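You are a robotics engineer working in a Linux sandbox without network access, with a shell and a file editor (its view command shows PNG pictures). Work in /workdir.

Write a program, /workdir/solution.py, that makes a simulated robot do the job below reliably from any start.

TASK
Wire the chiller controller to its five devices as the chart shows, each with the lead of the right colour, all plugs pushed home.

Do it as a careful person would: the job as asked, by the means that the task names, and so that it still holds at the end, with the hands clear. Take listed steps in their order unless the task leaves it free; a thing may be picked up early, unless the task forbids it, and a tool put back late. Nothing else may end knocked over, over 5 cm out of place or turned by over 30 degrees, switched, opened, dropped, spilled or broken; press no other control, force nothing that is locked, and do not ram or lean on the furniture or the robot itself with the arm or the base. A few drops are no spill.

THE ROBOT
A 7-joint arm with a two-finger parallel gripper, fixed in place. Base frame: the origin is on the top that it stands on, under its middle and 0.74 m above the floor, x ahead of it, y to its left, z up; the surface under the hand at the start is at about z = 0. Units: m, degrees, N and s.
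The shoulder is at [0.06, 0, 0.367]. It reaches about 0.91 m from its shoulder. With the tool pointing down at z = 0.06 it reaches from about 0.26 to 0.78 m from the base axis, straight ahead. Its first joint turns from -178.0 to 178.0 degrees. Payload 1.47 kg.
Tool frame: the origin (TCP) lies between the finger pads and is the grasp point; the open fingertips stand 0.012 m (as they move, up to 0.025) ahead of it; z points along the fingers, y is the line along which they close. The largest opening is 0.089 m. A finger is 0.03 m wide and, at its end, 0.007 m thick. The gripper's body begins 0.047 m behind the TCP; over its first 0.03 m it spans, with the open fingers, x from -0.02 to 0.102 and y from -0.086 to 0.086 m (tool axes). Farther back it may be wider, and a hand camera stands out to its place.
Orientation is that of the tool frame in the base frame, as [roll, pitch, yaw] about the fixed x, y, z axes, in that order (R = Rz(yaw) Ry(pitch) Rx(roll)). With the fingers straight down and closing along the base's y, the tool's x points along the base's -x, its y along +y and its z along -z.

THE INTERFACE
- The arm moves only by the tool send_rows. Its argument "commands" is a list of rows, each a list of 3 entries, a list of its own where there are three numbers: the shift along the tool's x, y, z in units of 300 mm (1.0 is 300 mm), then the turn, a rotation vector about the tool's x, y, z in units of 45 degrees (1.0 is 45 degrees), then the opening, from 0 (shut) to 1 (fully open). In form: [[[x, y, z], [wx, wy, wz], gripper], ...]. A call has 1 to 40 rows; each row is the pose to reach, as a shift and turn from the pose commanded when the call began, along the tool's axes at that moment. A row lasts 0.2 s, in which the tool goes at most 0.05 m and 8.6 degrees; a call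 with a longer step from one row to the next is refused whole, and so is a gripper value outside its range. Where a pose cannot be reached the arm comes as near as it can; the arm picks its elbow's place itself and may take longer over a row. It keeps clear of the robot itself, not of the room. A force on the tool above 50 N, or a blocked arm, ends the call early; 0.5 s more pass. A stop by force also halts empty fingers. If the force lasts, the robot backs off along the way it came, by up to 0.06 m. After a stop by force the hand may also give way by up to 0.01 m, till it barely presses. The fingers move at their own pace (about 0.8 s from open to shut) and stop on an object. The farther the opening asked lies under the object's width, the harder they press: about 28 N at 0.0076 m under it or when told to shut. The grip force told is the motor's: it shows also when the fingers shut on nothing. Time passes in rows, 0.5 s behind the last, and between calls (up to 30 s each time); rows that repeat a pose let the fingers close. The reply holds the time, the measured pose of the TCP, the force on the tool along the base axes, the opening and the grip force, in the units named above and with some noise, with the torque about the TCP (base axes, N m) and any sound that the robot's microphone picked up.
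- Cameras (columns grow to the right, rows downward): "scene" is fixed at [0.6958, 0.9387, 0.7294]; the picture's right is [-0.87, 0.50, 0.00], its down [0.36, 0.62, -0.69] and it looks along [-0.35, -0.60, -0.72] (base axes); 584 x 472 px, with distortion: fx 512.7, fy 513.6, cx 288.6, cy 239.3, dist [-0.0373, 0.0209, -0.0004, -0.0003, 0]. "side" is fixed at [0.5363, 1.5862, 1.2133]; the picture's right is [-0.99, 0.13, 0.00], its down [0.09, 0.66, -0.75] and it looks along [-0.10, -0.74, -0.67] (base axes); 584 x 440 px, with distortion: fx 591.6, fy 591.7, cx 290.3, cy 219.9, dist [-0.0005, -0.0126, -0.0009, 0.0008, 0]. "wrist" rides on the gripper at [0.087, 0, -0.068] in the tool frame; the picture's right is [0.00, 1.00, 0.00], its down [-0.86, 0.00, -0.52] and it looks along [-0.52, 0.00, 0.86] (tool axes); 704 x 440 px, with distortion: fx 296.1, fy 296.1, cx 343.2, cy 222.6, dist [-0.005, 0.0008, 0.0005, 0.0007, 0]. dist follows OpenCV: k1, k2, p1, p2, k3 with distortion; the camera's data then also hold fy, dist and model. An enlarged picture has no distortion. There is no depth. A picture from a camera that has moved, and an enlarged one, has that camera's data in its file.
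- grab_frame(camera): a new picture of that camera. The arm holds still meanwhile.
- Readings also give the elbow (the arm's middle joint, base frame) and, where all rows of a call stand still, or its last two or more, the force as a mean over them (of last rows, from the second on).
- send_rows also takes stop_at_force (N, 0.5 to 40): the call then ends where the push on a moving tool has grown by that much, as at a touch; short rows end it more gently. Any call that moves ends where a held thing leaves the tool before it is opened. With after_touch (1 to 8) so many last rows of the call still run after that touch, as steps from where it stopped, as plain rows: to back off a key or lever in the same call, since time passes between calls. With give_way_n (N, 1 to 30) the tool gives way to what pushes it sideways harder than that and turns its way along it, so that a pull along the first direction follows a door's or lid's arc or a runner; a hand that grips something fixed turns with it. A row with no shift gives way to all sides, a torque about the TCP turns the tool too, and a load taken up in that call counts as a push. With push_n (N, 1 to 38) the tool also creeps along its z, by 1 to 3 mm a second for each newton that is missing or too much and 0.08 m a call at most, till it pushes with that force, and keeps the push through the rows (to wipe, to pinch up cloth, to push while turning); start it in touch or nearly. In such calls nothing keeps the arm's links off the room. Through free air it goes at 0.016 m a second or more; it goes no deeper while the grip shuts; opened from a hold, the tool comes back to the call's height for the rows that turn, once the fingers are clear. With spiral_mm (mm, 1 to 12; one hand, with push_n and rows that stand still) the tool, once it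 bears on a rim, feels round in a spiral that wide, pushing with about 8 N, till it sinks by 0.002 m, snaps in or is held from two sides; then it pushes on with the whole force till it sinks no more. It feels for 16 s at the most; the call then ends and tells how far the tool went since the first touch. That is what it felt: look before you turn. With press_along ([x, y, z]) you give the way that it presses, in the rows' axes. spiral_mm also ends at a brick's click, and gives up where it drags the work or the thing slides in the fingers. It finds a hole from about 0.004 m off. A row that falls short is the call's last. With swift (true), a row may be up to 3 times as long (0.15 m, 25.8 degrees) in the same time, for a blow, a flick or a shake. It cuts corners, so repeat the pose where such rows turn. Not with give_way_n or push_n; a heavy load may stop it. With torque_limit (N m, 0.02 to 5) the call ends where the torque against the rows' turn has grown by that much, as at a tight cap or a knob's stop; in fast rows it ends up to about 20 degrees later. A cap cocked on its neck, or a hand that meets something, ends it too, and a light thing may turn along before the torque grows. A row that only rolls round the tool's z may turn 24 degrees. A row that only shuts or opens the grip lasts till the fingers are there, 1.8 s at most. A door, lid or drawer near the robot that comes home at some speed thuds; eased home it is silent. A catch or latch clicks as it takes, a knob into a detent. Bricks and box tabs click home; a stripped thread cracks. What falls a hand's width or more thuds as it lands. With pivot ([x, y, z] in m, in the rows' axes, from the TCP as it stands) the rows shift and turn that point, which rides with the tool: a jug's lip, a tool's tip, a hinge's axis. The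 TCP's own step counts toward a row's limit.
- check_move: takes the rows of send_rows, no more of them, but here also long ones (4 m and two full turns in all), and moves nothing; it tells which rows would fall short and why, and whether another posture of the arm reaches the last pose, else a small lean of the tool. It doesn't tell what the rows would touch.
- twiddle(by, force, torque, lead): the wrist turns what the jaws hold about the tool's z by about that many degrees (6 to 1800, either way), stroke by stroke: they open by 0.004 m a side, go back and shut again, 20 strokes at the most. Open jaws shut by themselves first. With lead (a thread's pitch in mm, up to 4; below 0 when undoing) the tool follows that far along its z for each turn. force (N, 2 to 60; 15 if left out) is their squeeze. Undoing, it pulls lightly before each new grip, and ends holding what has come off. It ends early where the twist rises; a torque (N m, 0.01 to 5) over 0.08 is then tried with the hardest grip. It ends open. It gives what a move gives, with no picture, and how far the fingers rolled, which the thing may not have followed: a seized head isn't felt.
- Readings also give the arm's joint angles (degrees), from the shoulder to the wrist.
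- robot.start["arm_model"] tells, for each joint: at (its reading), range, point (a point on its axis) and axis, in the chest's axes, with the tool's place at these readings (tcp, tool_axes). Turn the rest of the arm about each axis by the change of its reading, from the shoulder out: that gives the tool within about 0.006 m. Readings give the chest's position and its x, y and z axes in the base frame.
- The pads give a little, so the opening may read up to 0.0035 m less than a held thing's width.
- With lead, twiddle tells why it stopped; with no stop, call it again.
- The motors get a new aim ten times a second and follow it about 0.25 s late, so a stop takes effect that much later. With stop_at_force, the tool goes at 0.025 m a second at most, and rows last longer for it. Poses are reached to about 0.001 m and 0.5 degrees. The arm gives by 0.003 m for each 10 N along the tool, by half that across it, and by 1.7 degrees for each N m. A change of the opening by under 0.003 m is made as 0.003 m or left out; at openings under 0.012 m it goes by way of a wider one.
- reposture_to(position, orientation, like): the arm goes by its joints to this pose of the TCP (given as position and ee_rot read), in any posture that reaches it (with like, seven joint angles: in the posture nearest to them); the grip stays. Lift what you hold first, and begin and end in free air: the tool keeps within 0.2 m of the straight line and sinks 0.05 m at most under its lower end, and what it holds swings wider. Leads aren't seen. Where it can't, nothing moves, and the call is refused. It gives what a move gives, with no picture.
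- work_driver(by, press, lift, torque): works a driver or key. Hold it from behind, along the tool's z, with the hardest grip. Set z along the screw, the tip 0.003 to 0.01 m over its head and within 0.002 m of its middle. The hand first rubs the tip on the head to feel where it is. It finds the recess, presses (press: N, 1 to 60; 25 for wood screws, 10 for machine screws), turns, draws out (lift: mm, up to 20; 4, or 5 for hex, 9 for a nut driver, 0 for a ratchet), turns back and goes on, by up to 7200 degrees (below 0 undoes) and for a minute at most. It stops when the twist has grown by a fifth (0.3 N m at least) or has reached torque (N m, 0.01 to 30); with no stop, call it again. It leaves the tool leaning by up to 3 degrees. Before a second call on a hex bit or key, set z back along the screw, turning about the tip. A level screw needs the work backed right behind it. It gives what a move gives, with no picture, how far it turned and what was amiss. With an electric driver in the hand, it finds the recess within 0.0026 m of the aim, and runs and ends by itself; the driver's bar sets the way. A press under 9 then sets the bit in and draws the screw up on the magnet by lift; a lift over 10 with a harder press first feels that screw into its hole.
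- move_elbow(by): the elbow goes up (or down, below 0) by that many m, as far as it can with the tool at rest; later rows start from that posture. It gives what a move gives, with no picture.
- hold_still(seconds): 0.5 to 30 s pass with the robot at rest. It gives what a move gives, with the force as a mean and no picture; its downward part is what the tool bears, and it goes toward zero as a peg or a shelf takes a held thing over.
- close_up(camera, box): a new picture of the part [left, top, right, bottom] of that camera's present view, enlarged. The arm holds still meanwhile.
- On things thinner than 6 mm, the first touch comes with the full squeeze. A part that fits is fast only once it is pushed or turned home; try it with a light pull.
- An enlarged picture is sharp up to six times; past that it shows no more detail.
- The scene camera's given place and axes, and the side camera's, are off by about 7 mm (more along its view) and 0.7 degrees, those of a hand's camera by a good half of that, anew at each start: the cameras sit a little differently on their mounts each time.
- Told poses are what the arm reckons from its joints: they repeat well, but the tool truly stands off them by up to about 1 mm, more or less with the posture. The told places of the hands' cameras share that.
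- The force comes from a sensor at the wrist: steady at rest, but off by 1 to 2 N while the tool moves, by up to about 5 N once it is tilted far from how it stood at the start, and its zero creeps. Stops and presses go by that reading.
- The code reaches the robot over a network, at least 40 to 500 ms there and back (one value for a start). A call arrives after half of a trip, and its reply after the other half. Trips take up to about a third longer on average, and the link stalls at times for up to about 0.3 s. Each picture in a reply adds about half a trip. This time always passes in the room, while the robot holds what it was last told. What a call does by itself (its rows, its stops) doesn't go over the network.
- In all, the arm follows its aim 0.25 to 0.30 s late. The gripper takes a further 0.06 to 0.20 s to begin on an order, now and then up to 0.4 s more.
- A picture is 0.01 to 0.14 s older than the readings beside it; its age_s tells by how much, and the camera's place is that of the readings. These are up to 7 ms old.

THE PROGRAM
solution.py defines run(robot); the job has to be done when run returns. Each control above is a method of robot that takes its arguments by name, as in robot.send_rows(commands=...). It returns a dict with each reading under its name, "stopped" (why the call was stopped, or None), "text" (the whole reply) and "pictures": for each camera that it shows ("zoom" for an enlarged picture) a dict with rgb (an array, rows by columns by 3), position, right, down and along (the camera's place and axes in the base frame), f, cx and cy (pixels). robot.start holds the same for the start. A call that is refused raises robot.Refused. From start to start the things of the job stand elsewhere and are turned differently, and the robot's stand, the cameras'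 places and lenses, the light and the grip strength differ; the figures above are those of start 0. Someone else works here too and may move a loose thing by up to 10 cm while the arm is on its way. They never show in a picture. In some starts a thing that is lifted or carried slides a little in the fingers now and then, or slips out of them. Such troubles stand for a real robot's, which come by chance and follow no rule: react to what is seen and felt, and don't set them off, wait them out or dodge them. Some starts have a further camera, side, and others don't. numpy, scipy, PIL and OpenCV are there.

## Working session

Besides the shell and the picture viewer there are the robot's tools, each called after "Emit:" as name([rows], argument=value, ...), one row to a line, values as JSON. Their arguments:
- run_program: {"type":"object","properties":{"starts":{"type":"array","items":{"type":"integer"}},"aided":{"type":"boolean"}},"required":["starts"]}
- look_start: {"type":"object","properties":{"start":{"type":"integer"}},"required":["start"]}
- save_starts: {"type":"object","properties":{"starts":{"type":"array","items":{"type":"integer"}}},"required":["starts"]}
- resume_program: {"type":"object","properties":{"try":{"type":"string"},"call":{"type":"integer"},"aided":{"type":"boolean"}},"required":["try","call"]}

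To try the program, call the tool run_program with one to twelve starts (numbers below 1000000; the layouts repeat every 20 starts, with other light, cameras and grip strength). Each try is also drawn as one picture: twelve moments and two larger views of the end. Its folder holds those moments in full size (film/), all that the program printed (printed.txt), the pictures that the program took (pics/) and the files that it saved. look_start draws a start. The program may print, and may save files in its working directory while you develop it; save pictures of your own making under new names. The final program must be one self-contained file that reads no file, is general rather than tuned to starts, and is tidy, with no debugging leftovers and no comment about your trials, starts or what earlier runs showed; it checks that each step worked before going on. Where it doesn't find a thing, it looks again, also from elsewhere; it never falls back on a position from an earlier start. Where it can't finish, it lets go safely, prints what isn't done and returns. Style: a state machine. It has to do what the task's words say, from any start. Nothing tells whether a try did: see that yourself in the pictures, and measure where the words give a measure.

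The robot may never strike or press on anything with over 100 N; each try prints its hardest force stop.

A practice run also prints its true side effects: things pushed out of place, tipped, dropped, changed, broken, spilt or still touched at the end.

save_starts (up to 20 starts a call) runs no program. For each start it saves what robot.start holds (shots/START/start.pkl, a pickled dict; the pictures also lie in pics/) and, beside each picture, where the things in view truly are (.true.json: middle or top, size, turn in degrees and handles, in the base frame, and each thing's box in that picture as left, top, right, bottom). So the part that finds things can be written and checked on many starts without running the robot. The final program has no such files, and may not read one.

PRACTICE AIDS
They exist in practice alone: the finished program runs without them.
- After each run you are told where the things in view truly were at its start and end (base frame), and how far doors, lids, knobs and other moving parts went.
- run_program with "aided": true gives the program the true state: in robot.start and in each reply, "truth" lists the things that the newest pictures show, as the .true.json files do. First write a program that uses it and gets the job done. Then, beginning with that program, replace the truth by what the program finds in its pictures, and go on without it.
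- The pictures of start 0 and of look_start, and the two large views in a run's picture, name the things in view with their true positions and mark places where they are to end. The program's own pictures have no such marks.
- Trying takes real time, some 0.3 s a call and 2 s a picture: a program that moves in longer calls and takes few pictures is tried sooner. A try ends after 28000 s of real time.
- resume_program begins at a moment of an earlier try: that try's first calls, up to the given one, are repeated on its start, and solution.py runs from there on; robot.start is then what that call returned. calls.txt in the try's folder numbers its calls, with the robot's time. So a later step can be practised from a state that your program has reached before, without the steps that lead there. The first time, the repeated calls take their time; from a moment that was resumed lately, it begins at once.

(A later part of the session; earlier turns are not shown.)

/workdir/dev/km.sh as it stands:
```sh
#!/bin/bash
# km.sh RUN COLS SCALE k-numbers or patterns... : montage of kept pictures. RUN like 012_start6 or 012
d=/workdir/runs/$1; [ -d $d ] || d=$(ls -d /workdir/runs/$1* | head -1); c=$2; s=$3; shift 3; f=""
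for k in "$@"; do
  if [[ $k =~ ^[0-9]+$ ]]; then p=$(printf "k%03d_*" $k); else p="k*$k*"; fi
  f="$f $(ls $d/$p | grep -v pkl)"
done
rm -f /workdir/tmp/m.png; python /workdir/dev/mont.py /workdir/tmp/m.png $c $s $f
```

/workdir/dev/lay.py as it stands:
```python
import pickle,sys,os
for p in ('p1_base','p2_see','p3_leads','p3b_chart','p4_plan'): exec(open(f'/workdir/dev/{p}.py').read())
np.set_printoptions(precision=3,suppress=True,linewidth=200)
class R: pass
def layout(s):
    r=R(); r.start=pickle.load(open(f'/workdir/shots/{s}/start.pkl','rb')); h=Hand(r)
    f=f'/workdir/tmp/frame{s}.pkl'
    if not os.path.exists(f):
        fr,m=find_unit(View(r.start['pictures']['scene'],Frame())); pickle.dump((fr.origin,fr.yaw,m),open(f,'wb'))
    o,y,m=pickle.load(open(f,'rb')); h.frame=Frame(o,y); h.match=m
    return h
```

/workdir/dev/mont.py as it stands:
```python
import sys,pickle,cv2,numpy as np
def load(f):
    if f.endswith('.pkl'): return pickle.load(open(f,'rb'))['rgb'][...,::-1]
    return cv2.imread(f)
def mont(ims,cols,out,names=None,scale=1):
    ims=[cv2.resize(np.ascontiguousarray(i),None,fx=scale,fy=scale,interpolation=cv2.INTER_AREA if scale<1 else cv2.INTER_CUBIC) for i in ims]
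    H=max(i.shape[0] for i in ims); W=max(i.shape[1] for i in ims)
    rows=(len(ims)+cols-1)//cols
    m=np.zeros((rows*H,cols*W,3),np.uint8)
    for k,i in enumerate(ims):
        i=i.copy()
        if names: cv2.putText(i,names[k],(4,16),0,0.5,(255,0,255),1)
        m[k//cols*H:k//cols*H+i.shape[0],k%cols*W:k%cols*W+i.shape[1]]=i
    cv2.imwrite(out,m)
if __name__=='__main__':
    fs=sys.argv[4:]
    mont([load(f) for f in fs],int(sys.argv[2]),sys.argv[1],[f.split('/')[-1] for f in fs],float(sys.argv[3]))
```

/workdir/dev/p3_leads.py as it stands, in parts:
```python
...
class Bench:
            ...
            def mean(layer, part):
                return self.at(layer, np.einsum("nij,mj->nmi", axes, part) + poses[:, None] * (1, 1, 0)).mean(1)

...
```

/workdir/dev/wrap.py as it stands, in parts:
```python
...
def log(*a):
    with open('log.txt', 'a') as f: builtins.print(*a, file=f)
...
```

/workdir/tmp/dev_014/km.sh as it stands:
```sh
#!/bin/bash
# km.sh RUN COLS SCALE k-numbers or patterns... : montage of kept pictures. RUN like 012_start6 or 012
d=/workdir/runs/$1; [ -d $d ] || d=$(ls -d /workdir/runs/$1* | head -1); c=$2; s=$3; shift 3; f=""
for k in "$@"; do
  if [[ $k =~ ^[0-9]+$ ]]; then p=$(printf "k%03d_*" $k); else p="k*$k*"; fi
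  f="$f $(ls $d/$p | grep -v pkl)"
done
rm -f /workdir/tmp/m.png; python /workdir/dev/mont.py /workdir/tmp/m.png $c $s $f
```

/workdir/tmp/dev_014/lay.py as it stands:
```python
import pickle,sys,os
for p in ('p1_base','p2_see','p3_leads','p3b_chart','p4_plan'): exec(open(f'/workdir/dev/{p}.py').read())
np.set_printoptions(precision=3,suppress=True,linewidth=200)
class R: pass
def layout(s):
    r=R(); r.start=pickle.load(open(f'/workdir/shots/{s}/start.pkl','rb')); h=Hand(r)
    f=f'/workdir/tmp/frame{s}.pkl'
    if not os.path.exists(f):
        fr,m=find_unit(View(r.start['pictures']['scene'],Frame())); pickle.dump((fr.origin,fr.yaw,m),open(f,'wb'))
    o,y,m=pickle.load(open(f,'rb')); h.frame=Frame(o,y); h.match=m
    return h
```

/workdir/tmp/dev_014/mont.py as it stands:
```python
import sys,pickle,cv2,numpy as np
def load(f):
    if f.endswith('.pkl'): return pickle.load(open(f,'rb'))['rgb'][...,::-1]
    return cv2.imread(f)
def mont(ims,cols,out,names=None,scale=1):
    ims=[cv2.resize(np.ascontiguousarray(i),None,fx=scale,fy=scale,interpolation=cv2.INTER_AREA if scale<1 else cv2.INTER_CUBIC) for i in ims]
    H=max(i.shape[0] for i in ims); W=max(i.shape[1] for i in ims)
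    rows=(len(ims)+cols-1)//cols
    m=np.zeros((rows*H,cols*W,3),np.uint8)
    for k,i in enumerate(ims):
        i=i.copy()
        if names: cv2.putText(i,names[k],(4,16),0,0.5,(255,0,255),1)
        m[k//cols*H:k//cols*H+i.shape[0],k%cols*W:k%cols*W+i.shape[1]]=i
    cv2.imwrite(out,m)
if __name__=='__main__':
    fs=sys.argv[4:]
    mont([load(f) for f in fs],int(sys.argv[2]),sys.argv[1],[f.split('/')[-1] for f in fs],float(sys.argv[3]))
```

View /workdir/tmp/m.png

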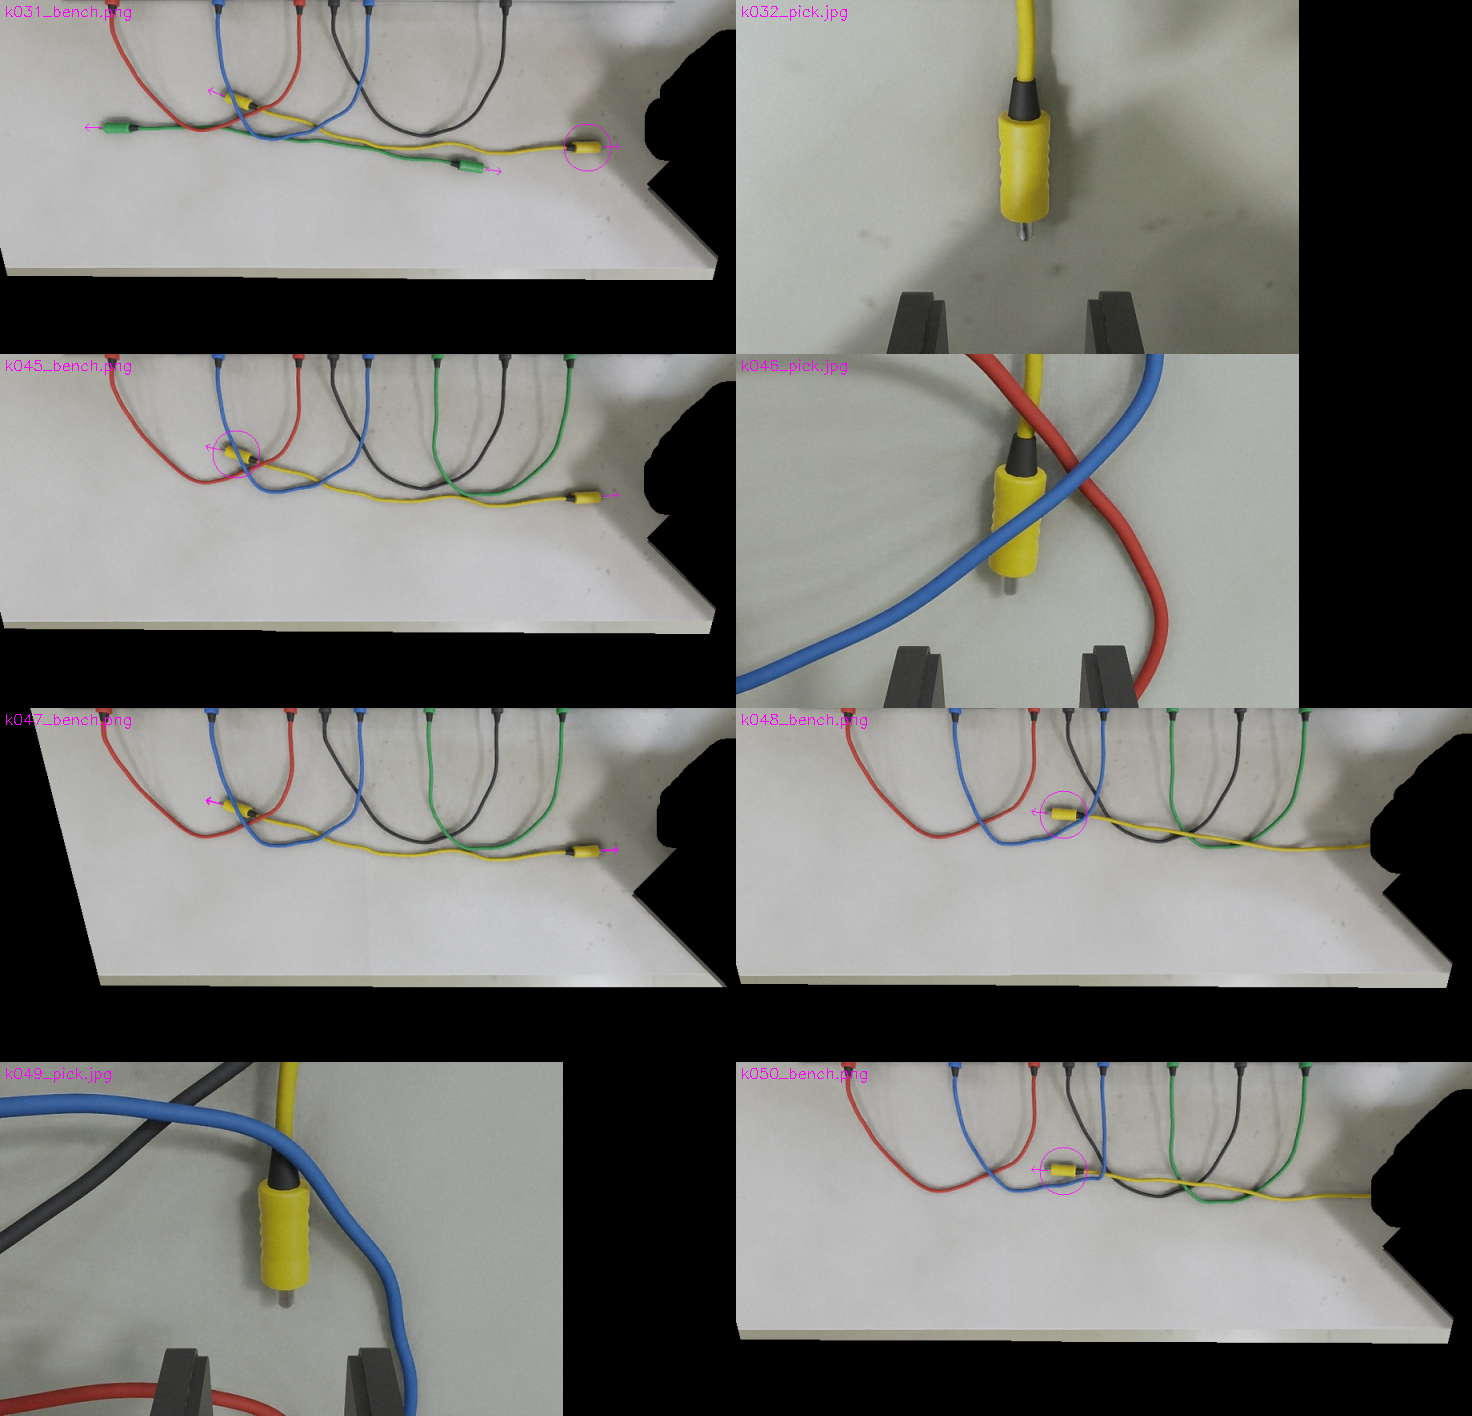

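```bash
cd /workdir; awk '/saved k043/,/saved k047/' runs/021_start22/log.txt | cut -c1-250; awk '/saved k021/,/saved k023/' runs/021_start22/log.txt | cut -c1-200 | head -14; dev/km.sh 021_start22 3 0.65 21 22 23 43 44 45 46 47 48 49 50 64
```

```text
saved k043_bench
STATE pick
  #265 repo 0  t558.8 p[ -68.4 -149.1  109.8] F[-0.1  0.1 -0.7] w24.4/0.0 J[  56   39    0  100    0   42 -114] 
  #266 close_up {'camera': 'wrist', 'box': [223, 129, 463, 279]} 
saved k044_pick
pick green at [ -71. -144.] h125 moved [-1.  1.] s 0.78 0.78 0.45
lean 0 0 1
  #267 send 4  t561.1 p[ -68.9 -147.5   64.8] F[-0.1 -0.1  0.1] w24.4/0.1 J[  55   45    1   99   -1   37 -114] 
  #268 send 13 {'stop_at_force': 3} t564.3 p[ -69.1 -147.9   25.7] F[ 0.3 -0.4  0.1] w24.4/0.5 J[  55   50    1   97   -2   33 -114] ['stopped in row 12: the force on the tool changed by as much as was asked; the commanded pose now lies on the r']
  #269 send 2  t565.9 p[ -69.1 -147.9   25.7] F[ 0.2 -0.5 -0.1] w13.6/27.7 J[  55   50    1   97   -2   33 -114] 
gap 0.7 w 13.6
  #270 send 18 {'stop_at_force': 4} t570.3 p[ -69.1 -147.1  110.5] F[ 0.1 -0.1 -0.7] w13.6/27.9 J[  54   39    2  100   -2   41 -113] 
STATE lay_out
landing [ 241. -192.]
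  #271 repo 0  t572.4 p[ -71.  -143.9  170. ] F[ 0.6  1.3 -1.9] w13.6/27.6 J[ 58  34   1  96 -13  53 -68] 
  #272 send 18 {'stop_at_force': 6} t574.5 p[ -68.9 -138.9  187.7] F[ 0.4  2.9 -4.4] w13.6/28.0 J[ 58  33   1  95 -14  56 -68] ['stopped in row 2: the force on the tool changed by as much as was asked; the commanded pose now lies on the ro']
TROUBLE a move was stopped: stopped in row 2: the force on the tool changed by as much as was asked; the commanded pose now lies on the row's line, as far along as the tool got
STATE recover
STATE put_down
put down [  30. -110.]
  #273 repo 0  t576.1 p[  29.9 -114.4  105.2] F[-0.6 -0.8 -0.7] w13.6/27.9 J[ 52  25   2 126  -2  30 -79] 
  #274 send 6  t578.1 p[  29.8 -114.2   44.9] F[-0.5  0.4  0. ] w13.6/27.8 J[ 52  34   2 124  -3  22 -78] 
  #275 send 7 {'stop_at_force': 3} t580.1 p[  28.7 -113.6   30.5] F[-0.9  1.5  2. ] w13.6/28.2 J[ 52  37   2 123  -4  20 -78] ['stopped in row 6: the force on the tool changed by as much as was asked; the commanded pose now lies on the ro']
  #276 send 2  t581.5 p[  29.5 -113.9   30.1] F[-1.1  0.6  0.6] w24.0/0.0 J[ 52  37   2 123  -4  20 -78] 
  #277 send 6  t583.5 p[  31.3 -114.4  114.9] F[ 0.1 -0.2 -0.1] w24.4/0.1 J[ 50  23   4 126  -3  31 -78] 
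STATE survey
  #278 repo 0  t585.4 p[   0.1 -100.2  359.9] F[-0.1 -0.4 -0.4] w24.4/0.1 J[ 42   6   3 106  19  69 -97] 
  #279 close_up {'camera': 'wrist', 'box': [20, 0, 430, 256]} 
  #280 close_up {'camera': 'wrist', 'box': [274, 0, 684, 256]} 
   green [-0.2583 -0.2315] h158 s0.97 lean 20 roll 6 clutter 0.00 cost 5.63
   green [ 0.0134 -0.1189] h87 s0.90 lean 0 roll 0 clutter 0.02 cost 3.81
saved k045_bench
STATE pick
  #281 repo 0  t588.9 p[  13.1 -122.5  110. ] F[ 0.4  0.1 -0.1] w24.4/0.1 J[ 52  27   3 121  -2  32 -76] 
  #282 close_up {'camera': 'wrist', 'box': [223, 128, 464, 278]} 
saved k046_pick
pick green at [  14. -107.] h86 moved [ 0. 11.] s 0.69 0.68 0.52
lean 0 0 1
  #283 send 4  t591.1 p[  13.1 -111.    65.4] F[ 0.4 -0.1 -0.2] w24.4/0.0 J[ 51  33   2 121  -3  26 -75] 
  #284 send 13 {'stop_at_force': 3} t594.4 p[  12.9 -112.1   25.7] F[ 0.4 -0.3  0.4] w24.4/0.3 J[ 52  39   1 120  -2  21 -75] ['stopped in row 12: the force on the tool changed by as much as was asked; the commanded pose now lies on the r']
  #285 send 2  t596.0 p[  13.  -112.1   25.7] F[ 0.4 -0.9 -0.3] w13.6/28.4 J[ 52  39   1 120  -2  21 -75] 
gap 0.7 w 13.6
  #286 send 19 {'stop_at_force': 4} t600.0 p[  13.3 -111.6   93.2] F[-0.  -0.6 -0.7] w13.6/27.7 J[ 51  29   2 122  -3  29 -75] ['stopped in row 16: the force on the tool changed by as much as was asked; the commanded pose now lies on the r']
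  #287 send 15 {'stop_at_force': 4} t604.0 p[  14.  -112.1   25.9] F[0.  0.3 0.2] w13.6/28.2 J[ 51  39   2 120  -4  21 -74] ['stopped in row 15: the force on the tool changed by as much as was asked; the commanded pose now lies on the r']
TROUBLE something holds the plug down
STATE recover
  #288 send 2  t605.6 p[  13.9 -112.1   25.9] F[ 0.1 -0.2 -0.1] w24.0/0.1 J[ 51  39   2 120  -4  21 -74] 
  #289 send 6  t607.6 p[  13.7 -112.4  111.2] F[ 0.1 -0.6 -0.1] w24.0/0.1 J[ 50  26   4 122  -4  32 -74] 
STATE survey
  #290 repo 0  t609.4 p[  -0.1 -100.6  360.3] F[-0.3 -0.1 -0.5] w24.0/0.1 J[ 41   6   4 106  18  69 -97] 
  #291 close_up {'camera': 'wrist', 'box': [20, 0, 430, 256]} 
  #292 close_up {'camera': 'wrist', 'box': [274, 0, 684, 256]} 
   green [-0.2603 -0.2311] h154 s0.97 lean 20 roll 6 clutter 0.00 cost 5.62
   green [ 0.0099 -0.1212] h86 s0.90 lean 0 roll 0 clutter 0.01 cost 6.35
saved k047_bench
saved k021_bench
STATE pick
  #145 repo 0  t300.6 p[ 134.5 -114.   109.9] F[-0.7  0.1 -0.2] w24.4/0.1 J[ 54  11   3 148  -1  22   3] 
  #146 close_up {'camera': 'wrist', 'box': [223, 128, 464, 279]} 
saved k022_pick
pick red at [ 139. -113.] h8 moved [1. 0.] s 0.77 0.77 0.47
lean 0 0 1
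  #147 send 4  t302.8 p[ 135.2 -113.6   64.8] F[-0.1  0.1  0.3] w24.4/0.2 J[ 55  20   1 147  -2  14   6] 
  #148 send 13 {'stop_at_force': 3} t305.7 p[ 133.8 -112.8   34.7] F[-0.1  0.6  1.3] w24.4/0.7 J[ 56  26   0 145  -3   8   6] ['stopped in row 11: the force on the tool changed by as much as was asked
  #149 send 2  t307.7 p[ 134.7 -113.3   34.1] F[-0.4  1.1  0.5] w3.2/28.3 J[ 55  26   1 145  -3   9   6] 
gap 9.7 w 3.2
TROUBLE the fingers did not close on the plug alone
STATE recover
  #150 send 2  t309.3 p[ 134.7 -113.3   34.2] F[-0.3  0.7  0.4] w24.4/0.1 J[ 55  26   1 145  -3   9   6] 
```

View /workdir/tmp/m.png

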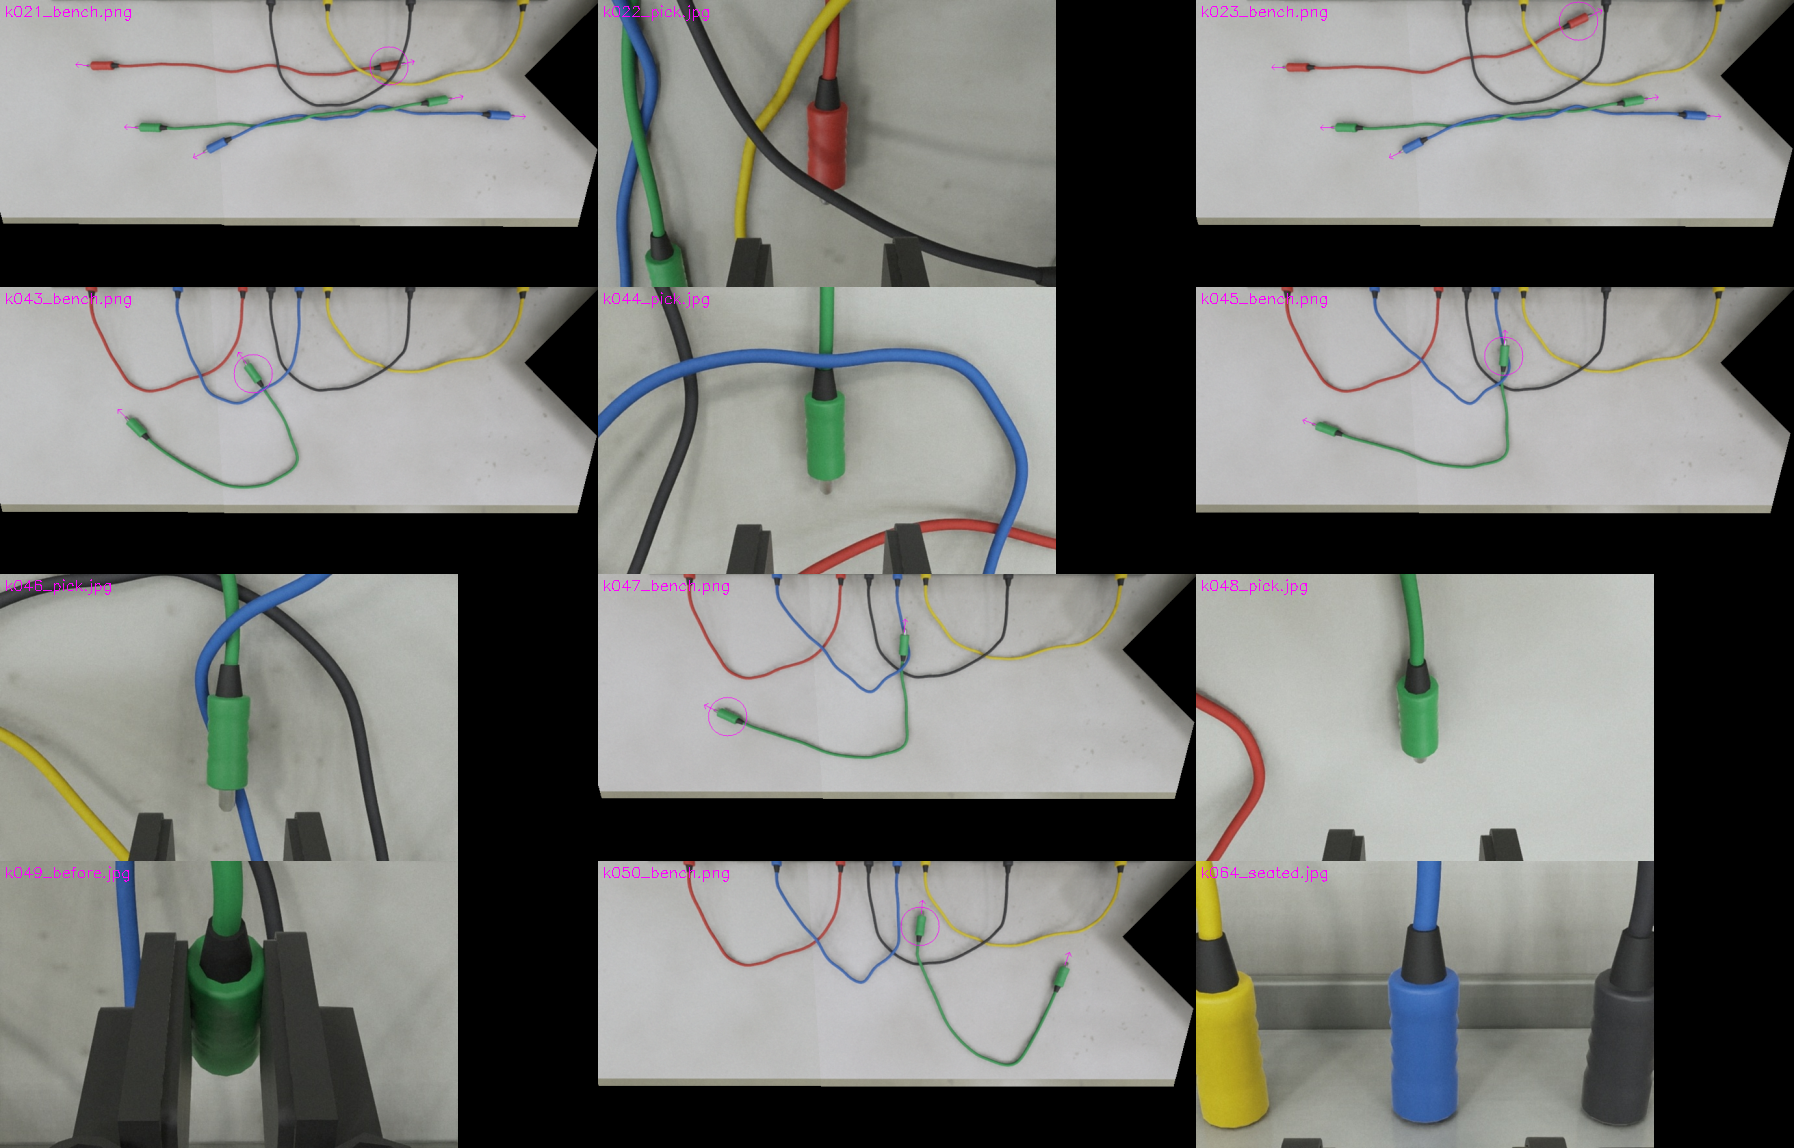

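```bash
cd /workdir; for s in 9 11 14; do echo == $s; awk '/STATE read_wiring/,/STATE survey/' runs/020_start$s/log.txt | cut -c1-170 | grep -v "close_up\|grab"; done; ls runs/020_start9/pics | head -40 | tr '\n' ' '; echo; grep -h "meet the robot" runs/0[12]*/log.txt | sed 's/\["out.*short by/short/' | cut -c1-170 | head -30
```

```text
== 9
STATE read_wiring
  #22 repo 0  t31.7 p[  0.5 -99.4 319.2] F[-0.3 -1.4 -1.3] w89.0/0.2 J[ 49  11   2 110 -43  70 -64] 
chart [0.93 0.94 0.92 0.91 0.94] [0.65 0.75 0.57 0.71 0.61]
chart [0.93 0.94 0.35 0.96 0.94] [0.5  0.43 0.28 0.46 0.53]
  #28 repo 0  t38.4 p[ 48.7 -60.6 350.6] F[-0.1 -1.2 -1.1] w89.0/0.0 J[ 44  -1  -1 119 -37  66 -75] 
chart [0.97 0.97 0.97 0.97 0.96] [0.68 0.77 0.59 0.71 0.65]
chart [0.51 0.95 0.93 0.96 0.94] [0.49 0.42 0.4  0.43 0.55]
  #34 repo 0  t45.5 p[ -49.5 -139.9  380.4] F[-0.5 -1.2 -1.5] w89.0/0.0 J[ 55  19   1  90 -40  82 -70] 
chart [0.95 0.96 0.95 0.95 0.96] [0.67 0.77 0.58 0.71 0.64]
chart [0.95 0.94 0.78 0.96 0.96] [0.5  0.43 0.38 0.45 0.52]
wiring {'red': ('1', 'PUMP'), 'yellow': ('4', 'FAN'), 'green': ('5', 'VALVE'), 'blue': ('3', 'FLOW'), 'black': ('2', 'TEMP')}
  #40 send 2  t52.0 p[ -49.5 -139.9  380. ] F[-0.4 -1.3 -1.5] w24.3/0.1 J[ 55  19   1  90 -40  82 -70] 
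STATE survey
== 11
STATE read_wiring
  #22 repo 0  t37.1 p[  -1.  -100.5  320.5] F[-0.8 -0.4 -0.4] w88.8/0.1 J[ 50  12   2 110 -43  70 -64] 
chart [0.86 0.94 0.5  0.93 0.86] [0.63 0.58 0.45 0.71 0.61]
chart [0.56 0.76 0.38 0.58 0.61] [0.38 0.4  0.28 0.39 0.41]
  #28 repo 0  t43.9 p[ 50.3 -59.6 350.6] F[-0.7 -0.6  0.1] w88.8/0.2 J[ 44  -1  -1 120 -37  66 -74] 
chart [0.98 0.98 0.97 0.97 0.98] [0.69 0.8  0.57 0.69 0.64]
chart [0.91 0.92 0.92 0.96 0.94] [0.51 0.44 0.4  0.43 0.55]
wiring {'red': ('1', 'PUMP'), 'yellow': ('4', 'FAN'), 'green': ('5', 'VALVE'), 'blue': ('3', 'FLOW'), 'black': ('2', 'TEMP')}
  #34 send 2  t51.2 p[ 50.3 -60.  349.7] F[-0.1 -0.4 -0.3] w23.6/0.0 J[ 44  -1  -1 119 -36  66 -75] 
STATE survey
== 14
STATE read_wiring
  #22 repo 0  t30.0 p[  0.1 -99.5 320.6] F[ 2.5  1.7 -1.2] w88.9/0.0 J[ 62  15   0 104 -39  78 -58] 
chart [0.83 0.93 0.43 0.9  0.84] [0.65 0.6  0.42 0.72 0.59]
chart [0.56 0.75 0.32 0.6  0.57] [0.38 0.4  0.27 0.4  0.42]
  #28 repo 0  t36.3 p[ 50.3 -59.9 349.9] F[ 1.7  0.7 -0.6] w88.9/0.0 J[ 58   0  -1 116 -34  73 -65] 
chart [0.98 0.98 0.96 0.97 0.98] [0.69 0.79 0.57 0.7  0.64]
chart [0.94 0.92 0.89 0.96 0.93] [0.5  0.45 0.4  0.47 0.51]
wiring {'red': ('1', 'PUMP'), 'yellow': ('4', 'FAN'), 'green': ('5', 'VALVE'), 'blue': ('3', 'FLOW'), 'black': ('2', 'TEMP')}
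  #34 send 2  t43.3 p[ 50.2 -60.  349.7] F[ 1.8  0.7 -0.8] w23.4/0.1 J[ 58   1  -1 116 -34  74 -65] 
STATE survey
000_scene.json 000_scene.png 000_side.json 000_side.png 000_wrist.json 000_wrist.png 003_scene.json 003_scene.png 005_wrist.json 005_wrist.png 008_zoom.json 008_zoom.png 010_zoom.json 010_zoom.png 012_zoom.json 012_zoom.png 015_zoom.json 015_zoom.png 017_zoom.json 017_zoom.png 019_zoom.json 019_zoom.png 022_zoom.json 022_zoom.png 024_zoom.json 024_zoom.png 027_wrist.json 027_wrist.png 028_zoom.json 028_zoom.png 029_zoom.json 029_zoom.png 030_zoom.json 030_zoom.png 031_zoom.json 031_zoom.png 034_wrist.json 034_wrist.png 035_zoom.json 035_zoom.png 
  #127 send 13 {'stop_at_force': 3} t200.4 p[ 250.  -203.    25.9] F[ 0.1 -0.7  0.1] w23.6/0.0 J[ 68  22   0 163  -3  -5  25] short ", 'stopped in row 12: the force on th
  #33 send 5  t52.0 p[ 243.7 -210.3  405.3] F[-0.6  0.4 -0.1] w13.7/28.2 J[-48 -43   7 140  -6  83 -88] short 0."]
  #79 send 6  t144.1 p[ 306.4 -129.2  130.6] F[ 0.1 -0.4  0.2] w14.1/27.9 J[ 66 -16   1 171   7  35 -74] short 0."]
  #81 send 12  t145.5 p[ 306.4 -129.2  130.7] F[ 0.4 -0.3  0. ] w14.1/28.2 J[ 66 -16   1 171   7  35 -74] short 0."]
  #83 send 19  t146.8 p[ 306.4 -129.2  130.7] F[ 0.1 -0.4  0.2] w14.1/27.9 J[ 66 -16   1 171   7  35 -74] short 0."]
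  #87 send 6  t154.6 p[ 306.5 -114.   128.3] F[ 0.4 -0.2  0.2] w14.1/27.9 J[ 64 -16   0 172   6  34 -76] short 0."]
  #89 send 11  t156.1 p[ 306.6 -113.9  128.4] F[ 0.3 -0.1  0.1] w14.1/27.9 J[ 64 -16   0 172   6  34 -76] short 0."]
  #91 send 17  t157.3 p[ 306.6 -113.9  128.4] F[ 0.3 -0.1  0.4] w14.1/27.6 J[ 64 -16   0 172   6  34 -76] short 0."]
  #95 send 6  t165.2 p[ 307.2 -105.9  127.9] F[ 0.6 -0.4  0.2] w14.1/28.2 J[ 63 -17  -1 172   5  34 -77] short 0."]
  #97 send 10  t166.6 p[ 307.3 -105.9  127.9] F[ 0.6 -0.1  0.1] w14.1/28.1 J[ 63 -17  -1 172   5  34 -77] short 0."]
  #99 send 16  t167.9 p[ 307.3 -105.9  127.9] F[ 0.4 -0.3  0.3] w14.1/27.5 J[ 63 -17  -1 172   5  34 -77] short 0."]
  #103 send 6  t175.8 p[307.1 -99.3 127.6] F[ 0.1 -0.2  0.3] w14.1/27.9 J[ 62 -17  -1 173   4  34 -78] short 0."]
  #225 send 13 {'stop_at_force': 3} t453.5 p[ 270.6 -166.2   26. ] F[ 0.2 -0.1  0.1] w24.5/0.1 J[ 74  21  -3 165  -8  -6  32] short ", 'stopped in row 12: the force on th
  #173 send 13 {'stop_at_force': 3} t344.9 p[ 208.6 -263.6   26. ] F[-0.6 -0.1  0.6] w24.4/0.5 J[ 72  22  -2 164  -5  -5   1] short ", 'stopped in row 12: the force on th
  #224 send 13 {'stop_at_force': 3} t470.7 p[ 256.  -201.3   26. ] F[ 0.  -0.3 -0.1] w24.4/0.1 J[ 69  22   0 164  -2  -5  30] short ", 'stopped in row 12: the force on th
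  #199 send 13 {'stop_at_force': 3} t398.4 p[ 268.1 -196.    27.7] F[1.1 0.1 3.9] w24.5/0.1 J[ 74  22 -24 161 -70  -3  75] short ", 'stopped in row 12: the force on the t
  #267 send 13 {'stop_at_force': 3} t537.9 p[ 267.1 -194.8   28. ] F[ 1.1 -0.9  5.9] w24.5/0.4 J[ 73  22 -23 161 -72  -3  75] short ", 'stopped in row 12: the force on th
```

```bash
cd /workdir; python dev/mont.py tmp/m.png 3 0.8 runs/020_start9/pics/027_wrist.png runs/020_start9/pics/028_zoom.png runs/020_start9/pics/035_zoom.png $(ls runs/020_start11/pics/*wrist.png | sed -n 3p) $(ls runs/020_start11/pics/*.png | grep -A1 $(basename $(ls runs/020_start11/pics/*wrist.png | sed -n 3p)) | tail -1) runs/020_start9/pics/029_zoom.png; ls runs/020_start9/pics | sed -n 40,70p | tr '\n' ' '; cat dev/t7.py | head -30
```

```text
035_zoom.png 036_zoom.json 036_zoom.png 037_zoom.json 037_zoom.png 038_zoom.json 038_zoom.png 041_wrist.json 041_wrist.png 042_zoom.json 042_zoom.png 043_zoom.json 043_zoom.png 044_zoom.json 044_zoom.png 045_zoom.json 045_zoom.png 049_zoom.json 049_zoom.png 050_zoom.json 050_zoom.png 053_zoom.json 053_zoom.png 071_zoom.json 071_zoom.png 075_zoom.json 075_zoom.png 085_zoom.json 085_zoom.png 088_zoom.json 088_zoom.png exec(open('/workdir/dev/lay.py').read())
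h=layout(6); P=Planner(h,{})
for name in ('TEMP','VALVE','FAN'):
    p,ax=P.line_up(name); print(name,(socket_place(name)-ax@PLAIN_HOLD.place-p)[0])
for roll in (15,25,30,35,40,45):
    out=[]
    for z,l in ((.018,0),(.021,10),(.025,20)):
        hold=Hold(-.004,z,l); ax=tool_axes(90,l,-roll); pts=socket_place('FAN')+HOME-ax@hold.place+HAND_POINTS@ax.T
        v=socket_place('VALVE')
        out.append((round(1000*box_distance(pts,np.array([[v-(.007,.045,.007),v+(.007,0,.007)]]))),round(1000*box_distance(pts,UNIT_BOXES))))
    print(roll,out)
```

View /workdir/tmp/m.png

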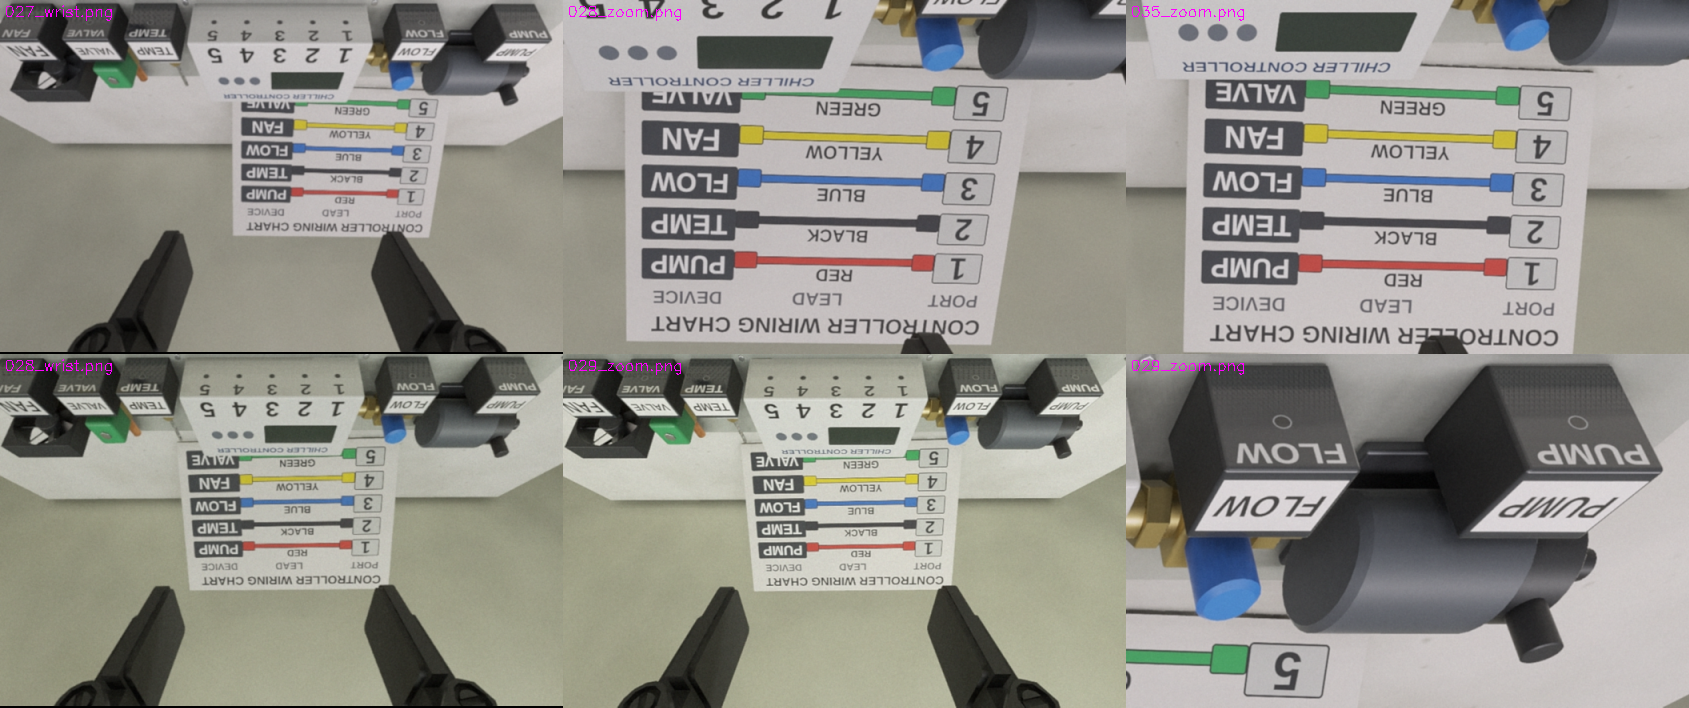

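```bash
cd /workdir; cat > dev/land.py <<'E'
import glob,re,sys,numpy as np
num=lambda s:[float(x) for x in re.findall(r'-?\d+\.?\d*',s)]
rows=[]
for d in sorted(sum([glob.glob(f'/workdir/runs/{a}*') for a in sys.argv[1:]],[])):
    land=None; sh=None
    for l in open(d+'/log.txt'):
        if l.startswith('fit'): sh=num(l[l.index('shoulder'):])
        if l.startswith('landing'): land=num(l)
        elif l.startswith('put down') or l.startswith('TROUBLE'): land=None
        elif l.startswith('pick') and land:
            v=num(l); t=np.sign(sh[0]); rows.append((l.split()[1],land[0]*t,land[1],(v[0]-land[0])*t,v[1]-land[1],v[2],np.hypot(land[0]-sh[0]*1000,land[1]-sh[1]*1000))); land=None
for c in ('red','black','blue','yellow','green'):
    a=np.array([r[1:] for r in rows if r[0]==c]); print(c,len(a),'mean',a.mean(0).round(),'sd',a.std(0).round(),'min y',(a[:,1]+a[:,3]).min())
a=np.array([r[1:] for r in rows]); 
for lo,hi in ((-300,-260),(-260,-240),(-240,-210),(-210,-100)):
    b=a[(a[:,1]>=lo)&(a[:,1]<hi)]; print(lo,hi,len(b),b[:,2:4].mean(0).round(),b[:,2:4].std(0).round(),b[:,3].min())
print([(r[0],*np.round(r[1:]).astype(int).tolist()) for r in rows if r[4]<-30])
E
python dev/land.py 017 018 020 021; awk '/saved k042/,/saved k043/' runs/021_start19/log.txt | cut -c1-140 | sed -n 7,20p
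```

```text
red 17 mean [ -52. -223.    7.    2.   35.  556.] sd [100.  54.  12.   6.  31.  72.] min y -275.0
black 17 mean [ 142. -230.    8.   -5.   39.  366.] sd [63. 32. 22. 20. 32. 73.] min y -309.0
blue 17 mean [  44. -236.   11.   -5.   36.  464.] sd [56. 25.  9.  9. 29. 32.] min y -285.0
yellow 17 mean [ 164. -228.   21.   -9.   38.  343.] sd [61. 37. 23. 27. 29. 70.] min y -306.0
green 17 mean [ 196. -241.   18.  -25.   30.  321.] sd [52. 34. 19. 24. 29. 46.] min y -319.0
-300 -260 23 [ 21. -18.] [16. 21.] -53.0
-260 -240 16 [19. -9.] [19. 15.] -33.0
-240 -210 32 [10. -6.] [18. 24.] -78.0
-210 -100 14 [1. 3.] [16.  8.] -6.0
[('black', 69, -269, 50, -32, 15, 428), ('green', 167, -266, 21, -39, 11, 300), ('black', 70, -225, 38, -39, 27, 411), ('yellow', 141, -250, 28, -33, 21, 383), ('green', 190, -225, 17, -35, 28, 320), ('green', 149, -240, 68, -78, 9, 325), ('yellow', 167, -261, 18, -31, 17, 299), ('green', 167, -266, 37, -53, 7, 301), ('green', 167, -266, 35, -46, 9, 302), ('black', 47, -266, 42, -43, 10, 418), ('yellow', 127, -266, 43, -40, 11, 340), ('green', 167, -266, 31, -53, 8, 301), ('green', 189, -269, 29, -35, 13, 367)]
gap 0.2 w 14.0
  #252 send 19 {'stop_at_force': 4} t509.3 p[ 221.1 -235.8  108.3] F[ 0.2 -0.4 -0.7] w14.0/28.2 J[ 37   1  16 158   9  40  10] 
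STATE lay_out
landing [ 167. -266.]
  #253 repo 0  t512.0 p[ 220.  -200.   169.9] F[ 0.1 -0.5 -0.2] w14.0/27.6 J[ 52 -20   2 164 -10  47 -74] 
  #254 send 18 {'stop_at_force': 6} t525.2 p[ 219.5 -139.8  470.3] F[-0.  -0.6 -0.3] w14.0/27.9 J[ 50 -46  -3 131 -12  95 -88] 
  #255 send 8  t527.6 p[ 191.5 -186.2  470.1] F[ 0.1 -0.6 -0.3] w14.0/28.0 J[ 51 -40   2 128  -9  93 -83] 
  #256 hold 0 {'seconds': 1.0} t529.3 p[ 191.5 -186.2  470.1] F[ 0.1 -0.5 -0.1] w14.0/27.6 J[ 51 -40   2 128  -9  93 -83] 
  #257 send 9  t531.9 p[  91.9 -186.5  369.7] F[ 0.1 -0.4  0.2] w14.0/28.3 J[ 50 -21   1 131 -10  71 -81] 
  #258 send 16  t535.8 p[ -20.  -128.7  140. ] F[-0.1 -0.4  0.1] w14.0/27.8 J[ 44  20  -3 126 -16  34 -81] 
STATE line_up
  #259 repo 0  t537.2 p[ -19.8 -129.3  133.6] F[ 0.1 -0.2 -0.1] w14.0/27.6 J[ 35  20   3 126  -2  33 -96] 
  #260 send 6  t539.1 p[ -20.  -129.    83.3] F[ 0.3 -0.3  0. ] w14.0/27.6 J[ 35  28   3 126  -3  26 -95] 
  #261 close_up {'camera': 'wrist', 'box': [230, 228, 427, 352]} 
```

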